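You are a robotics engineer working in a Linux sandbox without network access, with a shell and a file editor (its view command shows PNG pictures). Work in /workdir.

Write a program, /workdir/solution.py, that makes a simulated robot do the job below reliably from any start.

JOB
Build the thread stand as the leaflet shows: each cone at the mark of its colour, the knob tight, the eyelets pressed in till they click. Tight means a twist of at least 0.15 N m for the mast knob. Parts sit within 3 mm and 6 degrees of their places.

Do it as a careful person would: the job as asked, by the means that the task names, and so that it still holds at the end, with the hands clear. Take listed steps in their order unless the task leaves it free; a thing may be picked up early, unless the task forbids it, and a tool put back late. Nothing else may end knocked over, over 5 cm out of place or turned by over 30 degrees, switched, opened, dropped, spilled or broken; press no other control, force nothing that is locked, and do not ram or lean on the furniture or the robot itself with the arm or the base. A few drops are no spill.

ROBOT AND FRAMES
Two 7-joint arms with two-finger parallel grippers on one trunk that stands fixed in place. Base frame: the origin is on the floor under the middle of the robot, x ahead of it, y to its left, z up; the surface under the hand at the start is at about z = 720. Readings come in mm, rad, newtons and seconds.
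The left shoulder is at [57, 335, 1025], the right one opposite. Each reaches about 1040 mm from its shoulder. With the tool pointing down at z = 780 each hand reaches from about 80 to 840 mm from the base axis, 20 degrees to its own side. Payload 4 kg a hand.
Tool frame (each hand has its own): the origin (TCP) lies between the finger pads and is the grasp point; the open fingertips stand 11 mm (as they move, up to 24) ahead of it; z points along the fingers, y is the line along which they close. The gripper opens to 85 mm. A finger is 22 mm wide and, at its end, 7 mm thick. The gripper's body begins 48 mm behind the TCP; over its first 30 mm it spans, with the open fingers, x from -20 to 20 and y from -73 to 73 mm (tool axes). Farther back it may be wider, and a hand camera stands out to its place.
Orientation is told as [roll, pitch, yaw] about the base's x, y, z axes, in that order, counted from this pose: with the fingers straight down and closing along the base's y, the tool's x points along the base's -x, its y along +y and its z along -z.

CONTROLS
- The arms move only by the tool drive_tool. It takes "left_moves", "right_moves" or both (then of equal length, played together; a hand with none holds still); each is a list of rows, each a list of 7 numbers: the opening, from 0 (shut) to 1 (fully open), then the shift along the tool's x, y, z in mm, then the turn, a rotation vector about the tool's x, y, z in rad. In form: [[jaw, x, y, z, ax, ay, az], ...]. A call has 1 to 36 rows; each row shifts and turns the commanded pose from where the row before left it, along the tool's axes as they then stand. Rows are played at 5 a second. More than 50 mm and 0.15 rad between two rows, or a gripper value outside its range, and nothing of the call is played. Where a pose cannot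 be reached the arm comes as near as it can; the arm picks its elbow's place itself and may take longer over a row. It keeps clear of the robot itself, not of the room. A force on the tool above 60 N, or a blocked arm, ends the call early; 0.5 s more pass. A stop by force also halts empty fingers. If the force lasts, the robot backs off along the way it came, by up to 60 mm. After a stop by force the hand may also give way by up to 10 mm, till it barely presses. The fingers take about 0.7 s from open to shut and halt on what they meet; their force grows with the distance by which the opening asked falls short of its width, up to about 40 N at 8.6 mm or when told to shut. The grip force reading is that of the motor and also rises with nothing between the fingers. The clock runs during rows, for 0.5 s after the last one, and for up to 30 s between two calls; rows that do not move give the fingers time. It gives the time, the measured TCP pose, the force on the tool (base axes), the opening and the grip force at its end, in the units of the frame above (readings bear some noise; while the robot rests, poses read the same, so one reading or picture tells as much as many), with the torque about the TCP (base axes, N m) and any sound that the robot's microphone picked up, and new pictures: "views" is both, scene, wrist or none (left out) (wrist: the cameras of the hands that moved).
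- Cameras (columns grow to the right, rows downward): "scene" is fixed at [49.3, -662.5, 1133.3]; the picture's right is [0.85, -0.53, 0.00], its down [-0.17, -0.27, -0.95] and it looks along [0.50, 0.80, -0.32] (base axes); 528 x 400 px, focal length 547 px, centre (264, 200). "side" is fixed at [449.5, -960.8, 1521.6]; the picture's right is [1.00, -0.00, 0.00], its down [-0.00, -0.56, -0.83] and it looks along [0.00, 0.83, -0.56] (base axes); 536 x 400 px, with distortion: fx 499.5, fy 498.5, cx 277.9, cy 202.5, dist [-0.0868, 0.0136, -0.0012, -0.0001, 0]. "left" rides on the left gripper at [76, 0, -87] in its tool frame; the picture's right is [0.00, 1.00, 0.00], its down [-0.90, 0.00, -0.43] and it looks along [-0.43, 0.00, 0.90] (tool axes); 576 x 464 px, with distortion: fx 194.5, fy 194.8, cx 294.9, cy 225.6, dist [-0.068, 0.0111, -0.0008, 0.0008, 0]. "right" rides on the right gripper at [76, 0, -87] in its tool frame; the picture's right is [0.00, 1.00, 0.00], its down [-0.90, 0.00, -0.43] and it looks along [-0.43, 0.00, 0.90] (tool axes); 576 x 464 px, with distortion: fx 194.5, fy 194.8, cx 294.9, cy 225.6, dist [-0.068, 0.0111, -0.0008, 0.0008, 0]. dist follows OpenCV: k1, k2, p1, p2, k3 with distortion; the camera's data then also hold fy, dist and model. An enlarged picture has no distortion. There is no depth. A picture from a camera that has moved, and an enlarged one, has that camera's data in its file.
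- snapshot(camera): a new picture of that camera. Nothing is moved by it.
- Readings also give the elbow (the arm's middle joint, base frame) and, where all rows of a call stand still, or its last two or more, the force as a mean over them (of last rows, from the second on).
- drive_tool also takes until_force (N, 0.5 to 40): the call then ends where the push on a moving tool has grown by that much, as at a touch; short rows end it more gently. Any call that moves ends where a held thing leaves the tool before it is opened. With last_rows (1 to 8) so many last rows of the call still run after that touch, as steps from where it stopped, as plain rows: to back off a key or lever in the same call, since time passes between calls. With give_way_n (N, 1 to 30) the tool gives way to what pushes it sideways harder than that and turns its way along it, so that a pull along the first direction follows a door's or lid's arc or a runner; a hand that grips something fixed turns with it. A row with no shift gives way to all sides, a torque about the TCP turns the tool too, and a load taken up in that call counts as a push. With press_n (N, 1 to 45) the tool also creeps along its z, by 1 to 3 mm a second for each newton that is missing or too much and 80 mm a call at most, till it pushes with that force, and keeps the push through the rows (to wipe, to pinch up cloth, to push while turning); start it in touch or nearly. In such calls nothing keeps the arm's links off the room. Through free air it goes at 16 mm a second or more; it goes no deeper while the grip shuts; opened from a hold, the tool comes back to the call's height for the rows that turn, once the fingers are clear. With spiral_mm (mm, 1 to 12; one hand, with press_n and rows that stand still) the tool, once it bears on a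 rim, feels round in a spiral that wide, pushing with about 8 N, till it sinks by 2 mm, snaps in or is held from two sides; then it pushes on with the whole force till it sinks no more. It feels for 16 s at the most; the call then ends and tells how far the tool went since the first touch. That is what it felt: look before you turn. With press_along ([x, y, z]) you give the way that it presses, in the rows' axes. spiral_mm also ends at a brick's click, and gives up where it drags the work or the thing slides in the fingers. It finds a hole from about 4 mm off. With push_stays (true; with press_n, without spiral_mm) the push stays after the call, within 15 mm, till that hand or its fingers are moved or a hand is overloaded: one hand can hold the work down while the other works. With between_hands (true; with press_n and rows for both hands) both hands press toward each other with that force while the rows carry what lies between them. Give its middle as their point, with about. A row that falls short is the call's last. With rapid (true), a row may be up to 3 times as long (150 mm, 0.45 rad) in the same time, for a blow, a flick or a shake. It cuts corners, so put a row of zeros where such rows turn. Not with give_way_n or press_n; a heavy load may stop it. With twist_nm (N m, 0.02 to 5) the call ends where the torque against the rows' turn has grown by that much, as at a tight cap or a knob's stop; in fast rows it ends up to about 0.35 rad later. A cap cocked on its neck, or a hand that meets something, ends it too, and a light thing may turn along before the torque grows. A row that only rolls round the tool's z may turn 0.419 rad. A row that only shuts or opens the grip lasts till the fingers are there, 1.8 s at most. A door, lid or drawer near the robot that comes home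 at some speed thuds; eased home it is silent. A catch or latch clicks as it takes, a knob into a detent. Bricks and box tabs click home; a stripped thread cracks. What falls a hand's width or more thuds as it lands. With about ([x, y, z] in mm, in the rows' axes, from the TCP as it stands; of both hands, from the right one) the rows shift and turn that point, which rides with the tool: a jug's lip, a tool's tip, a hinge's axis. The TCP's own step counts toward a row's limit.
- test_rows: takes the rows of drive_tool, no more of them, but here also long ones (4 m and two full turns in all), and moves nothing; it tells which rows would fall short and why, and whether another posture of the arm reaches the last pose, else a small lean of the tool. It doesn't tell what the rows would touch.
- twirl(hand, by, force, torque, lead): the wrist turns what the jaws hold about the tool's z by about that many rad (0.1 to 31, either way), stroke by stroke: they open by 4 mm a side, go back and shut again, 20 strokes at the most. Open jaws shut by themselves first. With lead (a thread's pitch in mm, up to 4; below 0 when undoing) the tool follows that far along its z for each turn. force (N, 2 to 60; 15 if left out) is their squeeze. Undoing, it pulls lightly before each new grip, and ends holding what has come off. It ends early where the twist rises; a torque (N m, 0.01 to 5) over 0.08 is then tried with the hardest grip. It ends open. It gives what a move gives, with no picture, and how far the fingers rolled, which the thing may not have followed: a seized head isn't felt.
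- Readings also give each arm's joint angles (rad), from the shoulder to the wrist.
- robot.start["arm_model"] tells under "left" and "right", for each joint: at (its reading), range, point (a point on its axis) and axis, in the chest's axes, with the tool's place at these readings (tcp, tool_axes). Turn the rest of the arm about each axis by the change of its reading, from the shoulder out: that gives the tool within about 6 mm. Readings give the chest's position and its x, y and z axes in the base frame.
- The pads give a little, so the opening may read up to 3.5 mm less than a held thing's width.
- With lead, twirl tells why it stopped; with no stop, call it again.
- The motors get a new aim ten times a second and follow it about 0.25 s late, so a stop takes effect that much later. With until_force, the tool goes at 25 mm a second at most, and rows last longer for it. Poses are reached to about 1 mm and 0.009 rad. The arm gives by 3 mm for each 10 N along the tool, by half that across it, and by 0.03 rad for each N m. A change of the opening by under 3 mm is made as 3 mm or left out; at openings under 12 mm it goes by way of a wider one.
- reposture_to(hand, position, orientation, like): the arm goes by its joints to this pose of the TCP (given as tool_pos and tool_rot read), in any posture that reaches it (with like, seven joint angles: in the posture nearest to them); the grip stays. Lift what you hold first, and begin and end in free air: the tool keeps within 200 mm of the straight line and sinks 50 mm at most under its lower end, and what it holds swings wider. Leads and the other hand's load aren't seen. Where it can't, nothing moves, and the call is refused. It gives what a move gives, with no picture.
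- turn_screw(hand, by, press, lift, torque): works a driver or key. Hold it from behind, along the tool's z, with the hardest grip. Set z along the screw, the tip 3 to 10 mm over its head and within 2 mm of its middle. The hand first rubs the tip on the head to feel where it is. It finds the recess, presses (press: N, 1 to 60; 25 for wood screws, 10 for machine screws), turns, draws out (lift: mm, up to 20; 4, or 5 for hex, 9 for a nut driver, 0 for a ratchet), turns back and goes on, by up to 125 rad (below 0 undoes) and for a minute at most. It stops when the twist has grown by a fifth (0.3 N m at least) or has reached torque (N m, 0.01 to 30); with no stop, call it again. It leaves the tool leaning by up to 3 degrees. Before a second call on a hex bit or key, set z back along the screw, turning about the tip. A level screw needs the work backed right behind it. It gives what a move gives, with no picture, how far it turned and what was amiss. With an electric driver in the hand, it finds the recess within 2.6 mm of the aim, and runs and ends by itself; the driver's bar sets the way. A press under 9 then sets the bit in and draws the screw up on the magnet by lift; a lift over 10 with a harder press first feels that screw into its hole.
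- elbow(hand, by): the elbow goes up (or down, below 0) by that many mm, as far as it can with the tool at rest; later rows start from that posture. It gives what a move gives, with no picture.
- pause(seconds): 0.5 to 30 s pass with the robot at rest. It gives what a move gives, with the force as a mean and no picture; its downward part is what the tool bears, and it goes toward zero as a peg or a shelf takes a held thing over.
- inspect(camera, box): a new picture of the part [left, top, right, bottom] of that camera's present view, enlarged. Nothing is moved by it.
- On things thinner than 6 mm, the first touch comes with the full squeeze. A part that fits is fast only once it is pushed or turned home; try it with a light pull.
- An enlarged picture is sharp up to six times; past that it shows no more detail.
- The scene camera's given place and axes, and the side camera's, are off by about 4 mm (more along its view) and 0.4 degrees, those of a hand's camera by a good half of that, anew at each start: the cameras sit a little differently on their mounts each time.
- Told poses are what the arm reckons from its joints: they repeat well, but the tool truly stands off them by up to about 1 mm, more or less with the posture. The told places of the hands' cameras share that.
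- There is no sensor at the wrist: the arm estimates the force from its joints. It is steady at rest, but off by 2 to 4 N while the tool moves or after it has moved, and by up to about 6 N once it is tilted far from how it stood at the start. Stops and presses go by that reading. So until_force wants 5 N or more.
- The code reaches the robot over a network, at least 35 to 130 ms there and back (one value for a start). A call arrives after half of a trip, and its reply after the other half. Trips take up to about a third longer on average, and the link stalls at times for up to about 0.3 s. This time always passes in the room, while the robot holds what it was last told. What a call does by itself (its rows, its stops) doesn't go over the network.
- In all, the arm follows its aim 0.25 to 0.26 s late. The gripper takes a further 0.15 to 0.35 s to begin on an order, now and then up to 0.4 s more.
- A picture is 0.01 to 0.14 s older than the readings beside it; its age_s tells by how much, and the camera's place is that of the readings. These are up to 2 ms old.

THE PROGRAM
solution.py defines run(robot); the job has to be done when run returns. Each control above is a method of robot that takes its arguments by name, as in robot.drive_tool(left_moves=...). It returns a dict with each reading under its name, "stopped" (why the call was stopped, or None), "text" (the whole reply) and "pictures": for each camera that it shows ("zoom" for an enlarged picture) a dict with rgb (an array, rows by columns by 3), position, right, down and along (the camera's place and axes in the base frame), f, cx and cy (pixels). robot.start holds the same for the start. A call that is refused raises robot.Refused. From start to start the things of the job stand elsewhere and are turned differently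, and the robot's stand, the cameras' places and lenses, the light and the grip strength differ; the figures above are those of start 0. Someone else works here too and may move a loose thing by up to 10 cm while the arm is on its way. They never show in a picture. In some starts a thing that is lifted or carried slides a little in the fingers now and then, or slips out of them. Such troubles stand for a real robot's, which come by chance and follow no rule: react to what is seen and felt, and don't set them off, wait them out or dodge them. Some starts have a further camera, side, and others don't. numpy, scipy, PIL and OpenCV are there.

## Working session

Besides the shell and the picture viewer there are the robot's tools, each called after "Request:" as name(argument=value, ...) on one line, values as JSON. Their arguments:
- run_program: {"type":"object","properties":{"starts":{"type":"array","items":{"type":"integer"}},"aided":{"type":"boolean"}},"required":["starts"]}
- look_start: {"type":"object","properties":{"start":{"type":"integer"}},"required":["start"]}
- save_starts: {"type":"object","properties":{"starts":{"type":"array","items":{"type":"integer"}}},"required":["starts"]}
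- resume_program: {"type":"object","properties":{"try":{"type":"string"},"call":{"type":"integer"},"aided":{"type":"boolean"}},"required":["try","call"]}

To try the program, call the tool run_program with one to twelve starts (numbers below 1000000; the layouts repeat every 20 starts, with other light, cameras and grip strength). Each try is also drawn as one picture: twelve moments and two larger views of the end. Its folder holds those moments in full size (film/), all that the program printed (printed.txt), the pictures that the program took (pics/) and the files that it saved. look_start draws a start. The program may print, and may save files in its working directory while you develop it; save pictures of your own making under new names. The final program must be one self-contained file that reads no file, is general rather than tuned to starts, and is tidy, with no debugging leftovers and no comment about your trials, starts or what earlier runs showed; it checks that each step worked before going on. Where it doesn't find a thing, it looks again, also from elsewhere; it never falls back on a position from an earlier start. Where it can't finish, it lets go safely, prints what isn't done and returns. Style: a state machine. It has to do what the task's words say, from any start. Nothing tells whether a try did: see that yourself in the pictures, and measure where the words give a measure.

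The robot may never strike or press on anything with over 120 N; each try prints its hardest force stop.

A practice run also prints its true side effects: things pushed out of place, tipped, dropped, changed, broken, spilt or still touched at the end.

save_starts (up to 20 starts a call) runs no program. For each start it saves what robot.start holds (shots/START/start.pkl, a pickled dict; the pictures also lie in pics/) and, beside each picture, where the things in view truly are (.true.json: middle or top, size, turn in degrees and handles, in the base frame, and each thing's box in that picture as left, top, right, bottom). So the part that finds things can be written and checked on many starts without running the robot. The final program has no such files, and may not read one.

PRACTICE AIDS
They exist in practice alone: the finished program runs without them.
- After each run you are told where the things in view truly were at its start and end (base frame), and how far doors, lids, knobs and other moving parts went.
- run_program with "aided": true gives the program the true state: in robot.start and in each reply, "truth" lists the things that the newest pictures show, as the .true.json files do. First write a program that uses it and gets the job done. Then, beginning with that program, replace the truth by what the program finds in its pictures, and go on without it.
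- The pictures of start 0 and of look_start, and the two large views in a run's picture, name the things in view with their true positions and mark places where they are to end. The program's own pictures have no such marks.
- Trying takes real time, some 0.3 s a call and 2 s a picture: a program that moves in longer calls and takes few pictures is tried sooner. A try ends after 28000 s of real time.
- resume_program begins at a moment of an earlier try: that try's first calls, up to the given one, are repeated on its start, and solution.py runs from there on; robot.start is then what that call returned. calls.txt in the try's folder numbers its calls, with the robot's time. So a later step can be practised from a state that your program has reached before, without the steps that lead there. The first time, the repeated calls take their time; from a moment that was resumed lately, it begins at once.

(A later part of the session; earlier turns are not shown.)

```bash
cd /workdir/dev; ls -la; wc -l p*.py; cat build.sh; ls ../runs | tail -20
```

```text
total 300
drwxr-xr-x 3 agent agent  4096 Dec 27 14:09 .
drwxr-xr-x 7 agent agent  4096 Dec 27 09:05 ..
-rwxr-xr-x 1 agent agent   410 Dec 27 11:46 build.sh
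-rw-r--r-- 1 agent agent  1275 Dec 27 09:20 c1.py
-rw-r--r-- 1 agent agent  1285 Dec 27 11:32 c10.py
-rw-r--r-- 1 agent agent  2564 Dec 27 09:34 c2.py
-rw-r--r-- 1 agent agent   855 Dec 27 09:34 c3.py
-rw-r--r-- 1 agent agent   688 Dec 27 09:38 c4.py
-rw-r--r-- 1 agent agent  1384 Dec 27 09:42 c5.py
-rw-r--r-- 1 agent agent   937 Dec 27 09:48 c6.py
-rw-r--r-- 1 agent agent   354 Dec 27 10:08 c7.py
-rw-r--r-- 1 agent agent   688 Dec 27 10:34 c8.py
-rw-r--r-- 1 agent agent  1247 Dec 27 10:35 c9.py
-rw-r--r-- 1 agent agent  8093 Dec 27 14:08 dbg.py
-rw-r--r-- 1 agent agent  1815 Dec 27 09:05 e1.py
-rw-r--r-- 1 agent agent  1400 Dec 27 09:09 e2.py
-rw-r--r-- 1 agent agent  1703 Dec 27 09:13 e3.py
-rw-r--r-- 1 agent agent  1105 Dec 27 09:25 e4.py
-rw-r--r-- 1 agent agent   325 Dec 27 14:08 ed.py
-rw-r--r-- 1 agent agent  1378 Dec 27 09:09 kin.py
-rw-r--r-- 1 agent agent   457 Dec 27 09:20 lens2.pkl
-rw-r--r-- 1 agent agent  4380 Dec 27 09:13 lib0.py
-rw-r--r-- 1 agent agent   814 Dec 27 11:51 lint.py
-rw-r--r-- 1 agent agent  4437 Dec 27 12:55 mock.py
-rw-r--r-- 1 agent agent  1749 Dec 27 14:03 off.py
drwxr-xr-x 2 agent agent  4096 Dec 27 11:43 old
-rw-r--r-- 1 agent agent  1475 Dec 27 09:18 ortho.py
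-rw-r--r-- 1 agent agent  2730 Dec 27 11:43 p1_geom.py
-rw-r--r-- 1 agent agent  7422 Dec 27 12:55 p2_models.py
-rw-r--r-- 1 agent agent  3999 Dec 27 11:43 p2_pieces.py
-rw-r--r-- 1 agent agent 10456 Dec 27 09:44 p3_vision.py
-rw-r--r-- 1 agent agent 11010 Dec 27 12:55 p4_hand.py
-rw-r--r-- 1 agent agent  5990 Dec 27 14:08 p5_chart.py
-rw-r--r-- 1 agent agent  5437 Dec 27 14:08 p6_scene.py
-rw-r--r-- 1 agent agent  8202 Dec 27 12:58 p7_plan.py
-rw-r--r-- 1 agent agent 35213 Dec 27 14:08 p8_job.py
-rw-r--r-- 1 agent agent  6767 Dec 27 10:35 r.py
-rw-r--r-- 1 agent agent   575 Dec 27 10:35 res.py
-rw-r--r-- 1 agent agent   736 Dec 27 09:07 show.py
-rw-r--r-- 1 agent agent   824 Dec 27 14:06 stats.py
-rw-r--r-- 1 agent agent   757 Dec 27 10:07 sv.py
-rw-r--r-- 1 agent agent  1233 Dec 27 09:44 t1.py
-rw-r--r-- 1 agent agent  1471 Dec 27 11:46 t2.py
-rw-r--r-- 1 agent agent   937 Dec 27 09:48 t3.py
-rw-r--r-- 1 agent agent   702 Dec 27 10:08 t4.py
-rw-r--r-- 1 agent agent  1229 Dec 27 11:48 t5.py
-rw-r--r-- 1 agent agent  1177 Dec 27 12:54 t6.py
-rw-r--r-- 1 agent agent  6645 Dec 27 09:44 tools.py
-rw-r--r-- 1 agent agent    87 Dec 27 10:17 x1.py
-rw-r--r-- 1 agent agent  3504 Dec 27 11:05 x2.py
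-rw-r--r-- 1 agent agent  2586 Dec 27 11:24 x3.py
-rw-r--r-- 1 agent agent  2086 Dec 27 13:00 x4.py
-rw-r--r-- 1 agent agent  2526 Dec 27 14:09 x5.py
  104 p1_geom.py
  136 p2_models.py
   90 p2_pieces.py
  212 p3_vision.py
  247 p4_hand.py
  111 p5_chart.py
  121 p6_scene.py
  163 p7_plan.py
  711 p8_job.py
 1895 total
#!/bin/bash
cd /workdir/dev
cat p1_geom.py p2_pieces.py p2_models.py p3_vision.py p4_hand.py p5_chart.py p6_scene.py p7_plan.py p8_job.py > /workdir/solution.py
if [ "$1" != final ]; then
  [ -n "$1" ] && cat "$@" >> /workdir/solution.py
  cat dbg.py >> /workdir/solution.py
fi
python3 -c "import ast;ast.parse(open('/workdir/solution.py').read())"; python3 -m pyflakes /workdir/solution.py 2>/dev/null | head
008_start19
009_start0
010_start0
011_start0
011_start2
012_start2
013_start2
014_start2
015_start0
015_start10
015_start15
015_start3
016_start0
016_start10
016_start16
016_start3
017_start114
017_start21
017_start45
017_start68
```

```bash
cd /workdir/dev; cat p8_job.py
```

```text
# ---------------------------------------------------------------- the job

SEEN = 0.55
PLACE_TOLERANCE = 3.0
KNOB_TWIST = 0.3
EYELET_PUSHES = (24.0, 30.0, 36.0)
MOST_TROUBLES = 8


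class Step:
    """One part of the leaflet: its kind, the step whose part it goes on, and its seat on that part.

    entry is the height over the seat at which it first meets its host, and gap how much
    higher it is held to be lined up. thing is the part once it is there.
    """

    def __init__(self, kind, host, seat, entry, gap=15.0):
        self.kind, self.host, self.seat, self.entry, self.gap = kind, host, seat, entry, gap
        self.thing, self.done, self.troubles = None, False, 0

    @property
    def target(self):
        return self.host.thing.pose @ self.seat


def leaflet_steps(base, colours, guide_arm):
    footing = Step(base.kind, None, Pose(), 0)
    footing.thing = base
    on_pad = PLATE + PAD_HEIGHT
    steps = [Step(PAD, footing, Pose((0, y, PLATE)), SPINDLE_TOP - PLATE) for y in ROWS]
    steps += [Step(kind, footing, Pose((0, y, on_pad)), SPINDLE_TOP - on_pad)
              for kind, y in zip([HOLDER] * 3 + [CONES[colour] for colour in colours], ROWS * 2)]
    lower = Step(LOWER_MAST, footing, Pose((SOCKET_X, 0, PLATE)), SOCKET_TOP - PLATE, 25)
    coupler = Step(COUPLER, lower, Pose((0, 0, 89.5)), 30.5, 35)
    upper = Step(UPPER_MAST, coupler, Pose((0, 0, 34.3)), 29.7)
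    arm = Step(guide_arm, upper, Pose((0, 0, 110)), 31.5, 12)
    # Until the knob is tight, the guide arm sags on the mast.
    knob = Step(KNOB, arm, Pose((0.3, 0, 20), turn((0, deg(1.5), 0))), 11.5, 12)
    return steps + [lower, coupler, upper, arm, knob] + [Step(EYELET, arm, Pose((-SOCKET_X, y, 0.8)), 9.2) for y in ROWS]


class Screwing:
    """The hand on the knob: its angle about the screw, between first and last, and the knob's height."""

    def __init__(self, move):
        hand = self.hand = move.hand
        self.seat = hand.pose @ hand.seen.inverse() @ move.target
        self.grasp, self.regrasp = hand.hold.inverse(), move.grasp
        self.angle = self.middle = (move.target.inverse() @ hand.held).yaw
        self.height = min(move.height, THREAD_START)
        self.first, self.last = self.limit(0.05), self.limit(-0.05)
        if self.first - self.last < 0.6:
            raise Trouble("there is no room to turn the knob")

    def tool(self, angle):
        return self.seat @ Pose.upright(UP * max(self.height, 0), angle) @ self.grasp

    def limit(self, step):
        arm, angle = self.hand.arm, self.angle
        while True:
            tool = self.tool(angle + step)
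            if arm.slack(tool) < -2 or np.sign(step) * arm.side * (arm.winding(tool) - np.pi) > deg(160):
                return angle
            angle += step

    def swing_to(self, end):
        """Opens the fingers and turns them round the knob."""
        self.hand.open_to(KNOB.width + 15)
        self.grasp = self.regrasp
        angles = np.linspace(self.angle, end, int(abs(end - self.angle) / 0.4) + 2)
        self.hand.go([self.tool(angle) for angle in angles])
        self.angle = end

    def make_room(self):
        """At the end of a stroke, opens the fingers, turns back and grips again."""
        if self.height < -2.5 * THREAD_PITCH:
            raise Trouble("the knob does not get tight")
        if self.angle - self.last < 0.07:
            self.swing_to(self.first)
            self.hand.open_to(KNOB.width - 12)
            if not -5 < self.hand.opening - KNOB.width < 4:
                raise Trouble("the knob is not in the fingers")

    def turn_to(self, end, step, **options):
        """Turns clockwise and follows the thread down; gives the reason if it was stopped."""
        start, height, poses = self.angle, self.height, []
        for angle in np.linspace(start, end, int((start - end) / step) + 2)[1:]:
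            self.height = height - (start - angle) * THREAD_PITCH / (2 * np.pi)
            poses.append(self.tool(angle))
        stopped = self.hand.follow(poses, **options)
        reached = (self.seat.inverse() @ self.hand.aim @ self.grasp.inverse()).yaw
        self.angle = (start + end) / 2 + wrap(reached - (start + end) / 2)
        self.height = height - (start - self.angle) * THREAD_PITCH / (2 * np.pi)
        return stopped


class Job:
    """The state machine. Each state is a method that does its piece of work and gives the next state."""

    def __init__(self, robot):
        readings = dict(robot.start)
        self.robot = robot
        self.hands = [Hand(robot, name, readings) for name in SIDE]
        self.scene = Scene()
        self.uncalibrated, self.overview = list(self.hands), []
        self.colours, self.steps = THREADS, []
        self.step = self.move = self.screwing = self.missing = None
        self.troubles, self.reviews, self.verdict = 0, 0, None

    @property
    def enough(self):
        """The share of a part's outline that has to show; less is asked after each trouble."""
        return SEEN - 0.02 * self.step.troubles

    def run(self):
        state = self.wake
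        while state:
            try:
                state = state()
            except (Trouble, self.robot.Refused) as trouble:
                state = self.after_trouble(trouble)
            except GiveUp as reason:
                state = self.give_up(reason)

    def after_trouble(self, trouble):
        tally = self.step or self
        tally.troubles += 1
        if self.verdict or tally.troubles > MOST_TROUBLES:
            return self.give_up(trouble)
        if isinstance(trouble, Dropped):
            last = self.move.hand.held
            self.move.thing.put(last.raised(TABLE - last(self.move.thing.kind.corners)[:, 2].min()))
        return self.recover

    def give_up(self, reason):
        """Puts down what is held and clears the hands; if that fails too, it only reports."""
        if self.verdict:
            return self.report
        self.verdict = str(reason)
        return self.recover

    # -- getting to know the table

    def wake(self):
        for hand in self.hands:
            here = hand.pose.p
            hand.follow([Pose.tool((*here[:2], max(here[2], 1040)), 0), Pose.tool(hand.rest.p, 0)])
            hand.unwind(hand.rest)
        return self.find_base

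    def find_base(self):
        scene, views = self.scene, []
        scene.things.clear()
        for x, y in ((450, 60), (560, 120), (380, -60)):
            for hand in self.uncalibrated or self.hands:
                self.travel(hand, hand.camera_over(vec(x, hand.side * y), 1030, hand.side * deg(80)))
                views.append(hand.look())
                chart = Chart(views, (250, -350), (850, 350))
                for colours in itertools.permutations(THREADS):
                    kind = base_kind(colours)
                    for merit, pose in scene.spot(chart, kind, turns_of(kind, 0, deg(42)), tries=1):
                        if merit > FOUND:
                            self.colours, scene.base = colours, scene.add(kind, pose)
                            return self.calibrate if self.uncalibrated else self.survey
        raise Trouble("the base was not found")

    def calibrate(self):
        """Finds how one hand's camera truly sits, from four views of the base."""
        hand, base, views, mounts = self.uncalibrated[0], self.scene.base, [], []
        for yaw, height in ((110, 980), (200, 880), (110, 850), (20, 880)):
            self.travel(hand, hand.arm.within_reach(Pose.tool(base.pose((-35, 0, height - TABLE)), hand.side * deg(yaw))))
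            views.append(hand.look(base.points))
            mounts.append((hand.pose.inverse() @ views[-1].told).p)
            if refit(views[-1:], base.kind, base.pose, on_table(base.kind, base.pose), 12, [])[1] < 0.3:
                raise Trouble("the base is not where it was")
        hand.lens.mount.p = (mounts[1] + mounts[3]) / 2
        pose, support = fit(views, base.kind.model, base.pose, on_table(base.kind, base.pose), 8.0, lens=hand.lens)
        if support < 0.55:
            hand.lens.error = Pose()
            raise Trouble("the views of the base do not agree")
        base.pose = pose
        self.uncalibrated.remove(hand)
        self.overview += self.look_round(hand)
        return self.calibrate if self.uncalibrated else self.survey

    def survey(self):
        """Finds the table's edges, the leaflet, the rack and the loose parts."""
        scene = self.scene
        views, self.overview = self.overview or [v for hand in self.hands for v in self.look_round(hand)], []
        chart = self.table_chart(views)
        scene.room = Thing(ROOM, likeliest(chart.guesses(ROOM, turns_of(ROOM, 0, deg(6), deg(1)), 1), ROOM))
        scene.add(LEAFLET, likeliest(chart.guesses(LEAFLET, turns_of(LEAFLET, 0, deg(9), deg(1.5)), 1), LEAFLET))
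        scene.rack = scene.add(RACK, likeliest(scene.spot(chart, rack_with(RACK_PLACES), turns_of(RACK), tries=4), RACK))
        for kind, place in RACK_PLACES:
            scene.add(kind, scene.rack.pose @ Pose(place), scene.rack)
        guide_arm = guide_arm_kind(self.colours)
        wanted = [guide_arm, *CONES.values(), PAD, PAD, PAD, HOLDER, HOLDER, HOLDER, KNOB, COUPLER]
        scene.homes = []
        for again in (False, True):
            if again and wanted:
                chart = self.table_chart([v for hand in self.hands for v in self.look_round(hand, 50.0)])
            for kind in dict.fromkeys(wanted):
                for merit, pose in scene.spot(chart, kind, turns_of(kind), tries=wanted.count(kind) + 3):
                    if merit > FOUND and kind in wanted and scene.has_room(kind, pose, scene.solids()):
                        scene.homes.append(vec(*scene.add(kind, pose).middle[:2], TABLE))
                        wanted.remove(kind)
        if wanted:
            raise Trouble(f"the {wanted[0].name} was not found")
        self.steps = leaflet_steps(scene.base, self.colours, guide_arm)
        return self.choose

    # -- fetching one part

    def choose(self):
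        step = self.step = next((step for step in self.steps if not step.done), None)
        if step is None:
            return self.review
        kind, placed = step.kind, [s.thing for s in self.steps]
        things = [step.thing] if step.thing else [t for t in self.scene.things if t.kind is kind and t not in placed]
        for planner in (self.plan_to_seat, self.plan_to_table):
            cost, self.move, start = min(map(planner, things), key=lambda plan: plan[0])
            if cost < np.inf:
                self.move.thing.pose = start
                self.move.swings = kind.period > np.pi or start.tilt > deg(25)
                return self.approach
        self.move, self.missing = None, things[0]
        raise Trouble(f"the {kind.name} cannot be reached")

    def plan_to_seat(self, thing):
        step, kind = self.step, thing.kind
        starts = [thing.pose @ same for same in kind.symmetries if (thing.pose @ same).tilt < deg(25)]
        spins = [same for same in kind.symmetries if same.tilt < 1]
        yaws = (0, np.pi) if kind.period > np.pi else (0,)
        grasps = [grasp_from_above(kind, yaw, deg(lean)) for lean in (0, -8, 8, -16, 16, -24, 24) for yaw in yaws]
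        if not starts:
            return np.inf, None, None
        ends = [step.target @ spin for spin in spins]
        cost, hand, grasp, i, j = best_grip(self.hands, kind, grasps, starts, ends, step.entry + step.gap,
                                            self.scene.obstacles(thing), 7 if kind is KNOB else 1)
        if cost == np.inf:
            return cost, None, None
        if step.thing:
            i = int(np.argmin([start.distance(ends[j]) for start in starts]))
        move = Move(hand, thing, spins[j] @ grasp, step.seat, step.host.thing, step.entry, step.gap)
        return cost, move, starts[i] @ spins[j].inverse()

    def plan_to_table(self, thing):
        """Stands a part up at a free place; one that is upside down is first laid on its side."""
        kind, best = thing.kind, (np.inf, None, None)
        if thing is self.step.thing:
            return best
        pose = thing.pose
        if not kind.period and 0.1 < pose.tilt < 3:
            pose = pose @ Pose.upright((0, 0, 0), np.arctan2(pose.R[2, 1], pose.R[2, 0]))
        starts = [pose @ same for same in kind.symmetries if abs((pose @ same).R[2, 1]) < 0.25]
        rests = [rest for rest in kind.rests if rest.tilt < 0.1 or rest.tilt < min(s.tilt for s in starts or [pose]) - 1]
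        places, solids = self.scene.free_places(thing), self.scene.obstacles(thing)
        for rest, side in itertools.product(rests, {round(start.R[2, 0], 1): start for start in starts}.values()):
            alike = [start for start in starts if np.linalg.norm(start.R[2] - side.R[2]) < 0.15]
            ends = [Pose.upright(place, yaw) @ rest for place in places for yaw in np.arange(0, 6.2, deg(30))]
            grasps = [grasp_aslant(kind, yaw, lean, (side, rest)) for yaw in (0, np.pi) for lean in deg(range(-165, 180, 15))
                      if all((p @ Pose.tool((0, 0, 0), yaw) @ Pose(R=turn((0, lean, 0)))).tilt > np.pi - STEEPEST
                             for p in (side, rest))]
            if ends:
                cost, hand, grasp, i, j = best_grip(self.hands, kind, filter(None, grasps), alike, ends, 15.0, solids)
                if cost < best[0]:
                    best = (cost, Move(hand, thing, grasp, ends[j]), alike[i])
        return best

    def approach(self):
        move, scene = self.move, self.scene
        hand, thing, kind = move.hand, move.thing, move.thing.kind
        tool = thing.pose @ move.grasp
        rise = min(clear_rise(kind, thing.pose, tool) + 17, hand.arm.headroom(tool))
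        hand.open_to(kind.width + FINGER_ROOM)
        self.travel(hand, tool.raised(rise))
        view = hand.look(thing.points, 14)
        pose, support = refit([view], kind, thing.pose, on_table(kind, thing.pose), 12, scene.solids(thing))
        if support < self.enough:
            raise Trouble(f"the {kind.name} is not where it was")
        shift, thing.pose = np.linalg.norm(pose.p - thing.pose.p), pose
        self.missing = self.moved_neighbour(hand.look(), thing)
        if self.missing:
            return self.search
        if shift > 6:
            return self.choose
        return self.grip

    def moved_neighbour(self, view, thing):
        """A loose part near another that the view does not show at its place."""
        for other in self.scene.things:
            if other.host is None and other.kind.width and other is not thing and view.scale(other.pose.p) > 0.6:
                solids = self.scene.solids(other)
                if np.linalg.norm(other.pose.p - thing.pose.p) < 220 and shown(view, other.kind, other.pose, solids) > 0.7:
                    ways = on_table(other.kind, other.pose, 2.0)
                    if fit([view], other.kind.model, other.pose, ways, 4.0, solids)[1] < 0.3:
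                        return other
< truncated lines 300-412 >
... KNOB_TWIST:
                screwing.make_room()
                screwing.turn_to(screwing.angle - 0.06, 0.1)
        return self.run_down

    def press(self):
        """Presses the eyelet home, harder each time till it is fast."""
        move, hand = self.move, self.move.hand
        rest = hand.aim.moved(-move.axis * max(move.height, 0))
        for force in EYELET_PUSHES:
            self.push(rest, force)
            hand.follow([rest], 5.0)
            if self.is_fast():
                move.thing.put(move.target, move.host)
                return self.let_go
        raise Trouble("the eyelet does not go home")

    def push(self, rest, force):
        """Goes down from a pose, as the mast and the arm give, till the held part bears a force."""
        hand, axis, depth = self.move.hand, self.move.axis, 0.0
        for _ in range(9):
            short = force - hand.force @ axis
            if short < 1.5:
                return
            depth += np.clip(0.55 * short, 2, 12)
            if hand.follow([rest.moved(-axis * depth)], 3.0):
                return
            hand.pause()

    def is_fast(self):
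        """Tries the held part with a light pull: whether the guide arm comes along."""
        move, hand, arm = self.move, self.move.hand, self.move.host
        hand.pause()
        self.sight(hand, arm)
        rest, before, seat = hand.aim, hand.seen, move.target.p
        fast = bool(hand.shift(move.axis * 6, 1.5, until_force=9))
        if not fast:
            view = hand.look(arm.points, 12)
            move.thing.pose = hand.held
            ways = leeway((0, 0, 0), (0.02, 0.02, 0.02), lever=arm.pose.p - seat)
            stayed, came = (fit([view], arm.kind.model, pose, ways, 3.0, self.scene.solids(arm))[1]
                            for pose in (arm.pose, hand.seen @ before.inverse() @ arm.pose))
            fast = came > stayed
        hand.follow([rest], 2.0)
        return fast

    def let_go(self):
        move, hand = self.move, self.move.hand
        thing, kind = move.thing, move.thing.kind
        if not move.host:
            thing.put(move.target.moved((hand.held.p - move.target.p) * (1, 1, 0)))
        hand.open_to(kind.width + FINGER_ROOM)
        hand.rise(max(clear_rise(kind, thing.pose, hand.aim), move.entry if kind.period > np.pi else 0) + 17)
        return self.finish if self.verdict else self.check if move.host else self.choose

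    def check(self):
        """Looks whether the part stays at its place with the hand off it."""
        step, self.step.thing = self.step, None
        if not self.seated(self.move.hand, self.move.thing):
            raise Trouble(f"the {step.kind.name} is not at its place")
        step.done = True
        return self.choose

    def seated(self, hand, thing):
        """Looks whether a part is at the present step's place, and notes it there if so."""
        step, kind, base = self.step, thing.kind, self.scene.base
        host = step.host.thing
        if kind in (KNOB, EYELET):
            self.sight(hand, host)
        place = base.pose @ SAGGING_ARM if host.kind is UPPER_MAST else step.target
        sway = 0.5 if host is base else 3.0
        view = hand.look(place(kind.corners), 14)
        ways = leeway((sway, sway, 2), (0.01 * sway, 0.01 * sway, 0.02 if kind.period else 0))
        for height in (0, THREAD_START) if kind is KNOB else (0,):
            pose, support = refit([view], kind, place.raised(height), ways, 4 * sway, self.scene.solids(thing))
            high = pose.p[2] - place.p[2]
            if support >= self.enough and abs(high - height) <= PLACE_TOLERANCE:
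                thing.put(pose.raised(0 if kind is KNOB else -high), host)
                step.thing = thing
                return True
        return False

    # -- when something is amiss

    def recover(self):
        """Gets the hands empty and clear."""
        for hand in self.hands:
            hand.aim = hand.pose
            thing = hand.load
            if thing and not any(thing is step.thing for step in self.steps):
                hand.rise(SPINDLE_TOP)
                self.move = self.plan_set_down(hand)
                return self.carry
            if hand.pose.distance(hand.rest) > 15:
                hand.open_to(max(hand.opening, self.move.thing.kind.width if self.move else 0) + FINGER_ROOM)
                hand.rise(50.0)
                hand.go(route(hand, hand.rest, self.scene.obstacles(*[self.move.thing] if self.move else [])))
                hand.unwind(hand.rest)
        if self.verdict:
            return self.report
        if not self.steps:
            return self.find_base
        self.missing = self.missing or (self.move and self.move.thing)
        return self.search if self.missing else self.choose

    def plan_set_down(self, hand):
        thing, grasp = hand.load, hand.hold.inverse()
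        kind, solids = thing.kind, self.scene.obstacles(thing)
        rest = min(kind.rests, key=lambda pose: np.linalg.norm(pose.R[2] - hand.held.R[2]))
        ends = [Pose.upright(place, yaw) @ rest for place in self.scene.free_places(thing) for yaw in np.arange(0, 6.2, deg(30))]
        costs = [strain(hand, end @ grasp, 40.0, kind.width + FINGER_ROOM, solids) for end in ends]
        if min(costs, default=np.inf) == np.inf:
            raise GiveUp(f"there is no room to put the {kind.name} down")
        move = Move(hand, thing, grasp, ends[int(np.argmin(costs))], gap=25.0)
        move.swings = self.move.swings
        return move

    def search(self):
        """Looks for a part at its seat, then round the place where it was last known, and then all over the table."""
        thing, step = self.missing, self.step
        place = vec(*thing.middle[:2], TABLE)
        if thing is step.thing:
            step.thing, step.done = None, False
        if thing.kind is step.kind and np.linalg.norm((step.target.p - place)[:2]) < 80:
            hand = self.nearest_hand(place)
            if self.hover(hand, step.target.p, step.target.p[2] + thing.kind.height + 45) and self.seated(hand, thing):
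                step.done, self.missing = thing.kind not in (KNOB, EYELET), None
                return self.choose
        views = self.look_near(place)
        if not self.find(thing, Chart(views, place - 200, place + 200)):
            views += [view for hand in self.hands for view in self.look_round(hand, 15.0 * step.troubles)]
            if not self.find(thing, self.table_chart(views)):
                raise Trouble(f"the {thing.kind.name} was not found")
        self.missing = None
        return self.choose

    def find(self, thing, chart):
        """Looks closely at the places where a chart may show a part; tells whether it is at one of them."""
        scene, kind = self.scene, thing.kind
        for anchor in (scene.base, scene.rack):
            scene.follow_up(chart, anchor)
        guesses, solids = self.guesses(thing, chart), scene.solids(thing)
        for _ in range(3):
            if not guesses:
                break
            place = guesses[0].middle
            views = self.look_near(place, drum((kind.height / 2 + 20, -20), (kind.height / 2 + 20, 20)) + place)
            near = [guess for guess in guesses if np.linalg.norm((guess.middle - place)[:2]) < 30]
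            guesses = [guess for guess in guesses if guess not in near]
            fits = [(*refit(views, kind, g.pose, on_table(kind, g.pose), 12, solids), g.host) for g in near]
            pose, support, host = max(fits, key=lambda entry: entry[1])
            if support < 0.7:
                # It may lie propped on something.
                ways = leeway((4, 4, 8), (0.15, 0.15, 0.15), lever=pose.p - place)
                propped, better = fit(views, kind.model, fit(views, kind.model, pose, ways, 12.0, solids)[0], ways, 6.0, solids)
                if better > support + 0.15:
                    pose, support = propped, better - 0.05
            if support >= self.enough:
                thing.put(pose, host)
                return True
        return False

    def guesses(self, thing, chart):
        """Where a chart may show a part, the likeliest first: in the rack, on a spindle, or anywhere."""
        scene, kind = self.scene, thing.kind
        taken = [other.seat.p for other in scene.things if other.host is scene.rack and other is not thing]
        seats = [(scene.rack.pose @ Pose(place), scene.rack) for other, place in RACK_PLACES
                 if other is kind and all(np.linalg.norm(p - place) > 15 for p in taken)]
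        seats += [(step.target, None) for step in self.steps
                  if step.kind.height == kind.height and step.host.thing is scene.base and not step.thing]
        found = [(fit(chart.views, kind.model, seat, on_table(kind, seat, 1.0), 4.0, scene.solids(thing))[1], seat, host)
                 for seat, host in seats]
        for level, poses in itertools.product((0, PLATE, RACK_TOP), lies_of(kind)):
            poses = [pose.raised(level) for pose in poses]
            found += [(merit, pose, None) for merit, pose in scene.spot(chart, kind, poses, thing, tries=3)]
        found.sort(key=lambda entry: np.linalg.norm(entry[1].p - thing.pose.p) / 2000 - entry[0])
        return [Thing(kind, pose, host) for merit, pose, host in found if merit > 0.3]

    # -- the end

    def review(self):
        """Looks over the finished stand."""
        scene = self.scene
        self.reviews += 1
        views = self.look_near(scene.base.pose((-40, 0, 0)), np.vstack([step.thing.points for step in self.steps]))
        for step in self.steps if self.reviews < 3 else []:
            thing, solids = step.thing, scene.solids(step.thing)
            if max(shown(view, thing.kind, thing.pose, solids) for view in views) > 0.5:
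                pose, support = refit(views, thing.kind, thing.pose, leeway((3, 3, 1), (0.03, 0.03, 0.03)), 12, solids)
                if support < 0.3:
                    self.step, self.missing = step, thing
                    return self.search
                thing.pose = pose
        return self.finish

    def finish(self):
        for hand in self.hands:
            self.travel(hand, hand.rest)
        return self.report

    def report(self):
        undone = [step.kind.name for step in self.steps if not step.done] if self.steps else ["all parts"]
        if undone:
            print(f"Not finished, because {self.verdict}. Not in place: {', '.join(undone)}.")
        else:
            print("The thread stand is built.")

    # -- looking

    def nearest_hand(self, place):
        return min(self.hands, key=lambda hand: np.linalg.norm(hand.arm.shoulder - place))

    def hover(self, hand, place, height):
        """Brings the camera over a place, or as near to that as is clear; False if it cannot."""
        solids, body = self.scene.obstacles(), hand_shape(round(hand.opening))[1]
        for rise, yaw in itertools.product((0, 40, 80), (90, 40, 140)):
            tool = hand.camera_over(place, height + rise, hand.side * deg(yaw))
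            if strain(hand, tool, 0, hand.opening, []) < np.inf and gap(solids, tool(body), CLEARANCE) >= CLEARANCE:
                self.travel(hand, tool)
                return True
        return False

    def look_round(self, hand, aside=0.0):
        """Whole views of one hand's side of the table."""
        return [hand.look() for x, y in ((-170, 40), (-170, 260), (60, 260))
                if self.hover(hand, self.scene.base.pose.p + vec(x + aside, hand.side * (y + aside)), 960)]

    def look_near(self, place, points=None):
        """Enlarged views of the table round a place."""
        hand, middle = self.nearest_hand(place), self.scene.base.pose.p
        points = circle(160, 0, count=8) + place if points is None else points
        # The hand stays over the part of the table that was surveyed.
        place = np.clip(place, middle - (250, 290, 0), middle + (120, 290, 0))
        return [hand.look(points) for x, y in ((10, 60), (-90, 10), (-10, -70))
                if self.hover(hand, place + vec(x, hand.side * y), 960)]

    def table_chart(self, views):
        middle = self.scene.base.pose.p
        return Chart(views, middle - (380, 480, 0), middle + (380, 480, 0))

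    def sight(self, hand, host):
        """Looks where the base, or a part of the swaying mast, is now; False if it is not there."""
        kind = host.kind
        if hand.load:
            hand.load.pose = hand.held
        if host is self.scene.base:
            points, ways = block(118, 200, PLATE, SPINDLE_TOP, 10), on_table(kind, host.pose, 2.0)
        else:
            points = np.maximum(kind.corners, (-np.inf, -np.inf, kind.height - 60))
            lever = host.pose.p - self.scene.base.pose((SOCKET_X, 0, 80))
            ways = np.vstack([leeway((0, 0, 0), (0.02, 0.02, 0), lever=lever), leeway((1, 1, 0), (0.015, 0.015, 0.03))])
        view, solids = hand.look(host.pose(points), 12), self.scene.solids(host)
        if shown(view, kind, host.pose, solids) < 0.08:
            return True
        pose, support = refit([view], kind, host.pose, ways, 12, solids)
        if support >= self.enough:
            host.pose = pose
        return support >= self.enough

    def check_hold(self):
        """Looks how the part has shifted in the fingers: it may slide down, and swing if it hangs to one side."""
        move, hand, kind = self.move, self.move.hand, self.move.thing.kind
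        view = hand.look(hand.held(kind.corners), 12)
        closing, pivot = view.tool.R[:, 1], view.tool((0, 0, 15))
        axes = np.column_stack([np.cross(closing, UP), closing, UP])

        def fitted(part):
            ways = leeway((0.3 * move.swings, 0.5, 3), (0.008, 0.04 * move.swings, 0.008), axes, part.p - pivot)
            return fit([view], kind.shaded, part, ways, 4.0)

        part, support = fitted(hand.held)
        if support < 0.65:
            guesses = [(Pose(pivot, turn(closing * deg(swing))) @ hand.held.moved(-pivot)).raised(-slide)
                       for slide in range(0, 21, 2) for swing in (range(-30, 31, 4) if move.swings else [0])]
            guess = max(guesses, key=lambda pose: slide_to_match([view], kind.shaded, pose, 0.3)[0])
            shifted, better = fitted(guess)
            if better > support + 0.15:
                part, support = shifted, better
        if support >= 0.3:
            hand.hold = view.tool.inverse() @ part
        elif move.host:
            raise Trouble(f"the {kind.name} is askew in the fingers")

    # -- moving

    def travel(self, hand, goal):
        for other in self.hands:
            if other is not hand and other.aim.distance(other.rest) > 15:
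                other.go(route(other, other.rest, self.scene.obstacles()))
        hand.go(route(hand, goal, self.scene.obstacles(hand.load)))


def likeliest(found, kind):
    if not found:
        raise Trouble(f"the {kind.name} was not found")
    return found[0][1]


def run(robot):
    Job(robot).run()
```

```bash
cd /workdir/dev; sed -n 298,414p p8_job.py
```

```text
                    if fit([view], other.kind.model, other.pose, ways, 4.0, solids)[1] < 0.3:
                        return other
        return None

    def grip(self):
        move = self.move
        hand, thing, kind = move.hand, move.thing, move.thing.kind
        tool = thing.pose @ move.grasp
        way = [tool.raised(hand.seen.p[2] - tool.p[2]), tool.raised(3)]
        if hand.follow([pose @ hand.bias.inverse() for pose in way], 5.0, until_force=7):
            raise Trouble(f"the hand met something over the {kind.name}")
        hand.settle(tool, within=0.8)
        hand.open_to(kind.width - 12)
        hand.pause()
        if not -5 < hand.opening - kind.width < 4:
            raise Trouble(f"the {kind.name} is not in the fingers")
        # The fingers centre and square the part; along them it stays where it was.
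        off = hand.seen.inverse() @ thing.pose @ move.grasp
        hand.hold = Pose(off.p * (1, 0, 1), turn(turn_vector(off.R) * (0, 1, 0))) @ move.grasp.inverse()
        hand.load, hand.span = thing, hand.opening
        if thing is self.step.thing:
            return self.fasten
        thing.put(hand.held)
        hand.rise(SPINDLE_TOP)
        return self.carry

    def carry(self):
        move, hand = self.move, self.move.hand
        goal = move.over(move.entry + move.gap)
        if move.host and move.host.kind is UPPER_MAST:
            # From straight above, the guide arm would hide the mast.
            goal = goal.moved(vec(0, 40 * hand.side))
        self.travel(hand, goal)
        return self.line_up

    def line_up(self):
        move, hand = self.move, self.move.hand
        for _ in range(3):
            self.check_hold()
            if move.host and not self.sight(hand, move.host):
                chart = self.table_chart([hand.look()])
                if move.host is not self.scene.base or not self.scene.follow_up(chart, move.host):
                    raise Trouble(f"the {move.host.kind.name} is not where it was")
                return self.carry
            goal = move.over(move.entry + move.gap)
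            if hand.seen.distance(goal) < 6:
                break
            hand.settle(goal, hand.hold.p, 2.0)
        return self.insert

    def insert(self):
        move, hand, kind = self.move, self.move.hand, self.move.thing.kind
        if not hand.follow([move.over(move.entry + 3) @ hand.bias.inverse()], 5.0, until_force=7):
            hand.settle(move.over(move.entry + 3), hand.hold.p, 0.4 if move.host else 1.5)
        if not move.host:
            hand.shift(UP * (-2 - move.height), 1.5, until_force=7)
            return self.let_go
        return self.lower

    def lower(self):
        """Slides the part down to its seat; where it catches on the way, it is wiggled free."""
        move, hand, kind = self.move, self.move.hand, self.move.thing.kind
        # A pad is let go just over the plate, where the palm is still clear of the spindle.
        top, end = move.height, {PAD: 1.5, KNOB: THREAD_START - 2, EYELET: 0.5}.get(kind, -3.0)
        depths = [*np.arange(1.0, min(top - end, 9)), top - end]
        hand.follow([hand.aim.moved(-move.axis * depth) for depth in depths], 2.5, until_force=7)
        self.step.thing = move.thing
        hand.pause()
        if kind is EYELET:
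            self.sight(hand, move.host)
        if move.height < max(end, 0) + 3 or (kind is KNOB and self.is_fast()):
            move.thing.put(hand.held, move.host)
            return self.fasten
        if top - move.height < 1.5:
            return self.try_again
        pressed = hand.aim.moved(-move.axis * 1.5)
        hand.follow([pressed.moved(aside) for aside in circle(1.0, 0, count=8)] + [pressed])
        hand.pause()
        hand.aim = hand.pose
        return self.lower

    def try_again(self):
        """The part stands on a rim: it is lifted and lined up anew."""
        move, self.step.thing = self.move, None
        move.hand.shift(move.axis * (move.entry + move.gap - move.height), 8.0)
        if move.misses + 1 == len(RETRIES):
            raise Trouble(f"the {move.thing.kind.name} does not go in")
        move.misses += 1
        return self.line_up

    def fasten(self):
        if self.step.kind is KNOB:
            self.screwing = Screwing(self.move)
            return self.run_down
        return self.press if self.step.kind is EYELET else self.let_go

    def run_down(self):
        """Turns the knob by one stroke of the wrist, or till it meets the guide arm."""
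        screwing = self.screwing
        screwing.make_room()
        if screwing.turn_to(screwing.last, 0.4 if screwing.height > 1.6 * THREAD_PITCH else 0.11, twist_nm=0.25):
            return self.tighten
        return self.run_down

    def tighten(self):
        """Turns the knob on in small steps till the twist on the resting hand is enough."""
        screwing, move, twists = self.screwing, self.move, []
        while len(twists) < (15 if screwing.height < THREAD_PITCH else 4) or np.mean(twists[-4:]) > 0.15:
            move.hand.pause()
            twists.append(move.hand.torque @ move.axis)
            if len(twists) >= 3 and min(twists[-3:]) >= KNOB_TWIST:
                move.thing.put(move.target, move.host)
                screwing.swing_to(screwing.middle)
                return self.let_go
            if twists[-1] < KNOB_TWIST:
                screwing.make_room()
                screwing.turn_to(screwing.angle - 0.06, 0.1)
```

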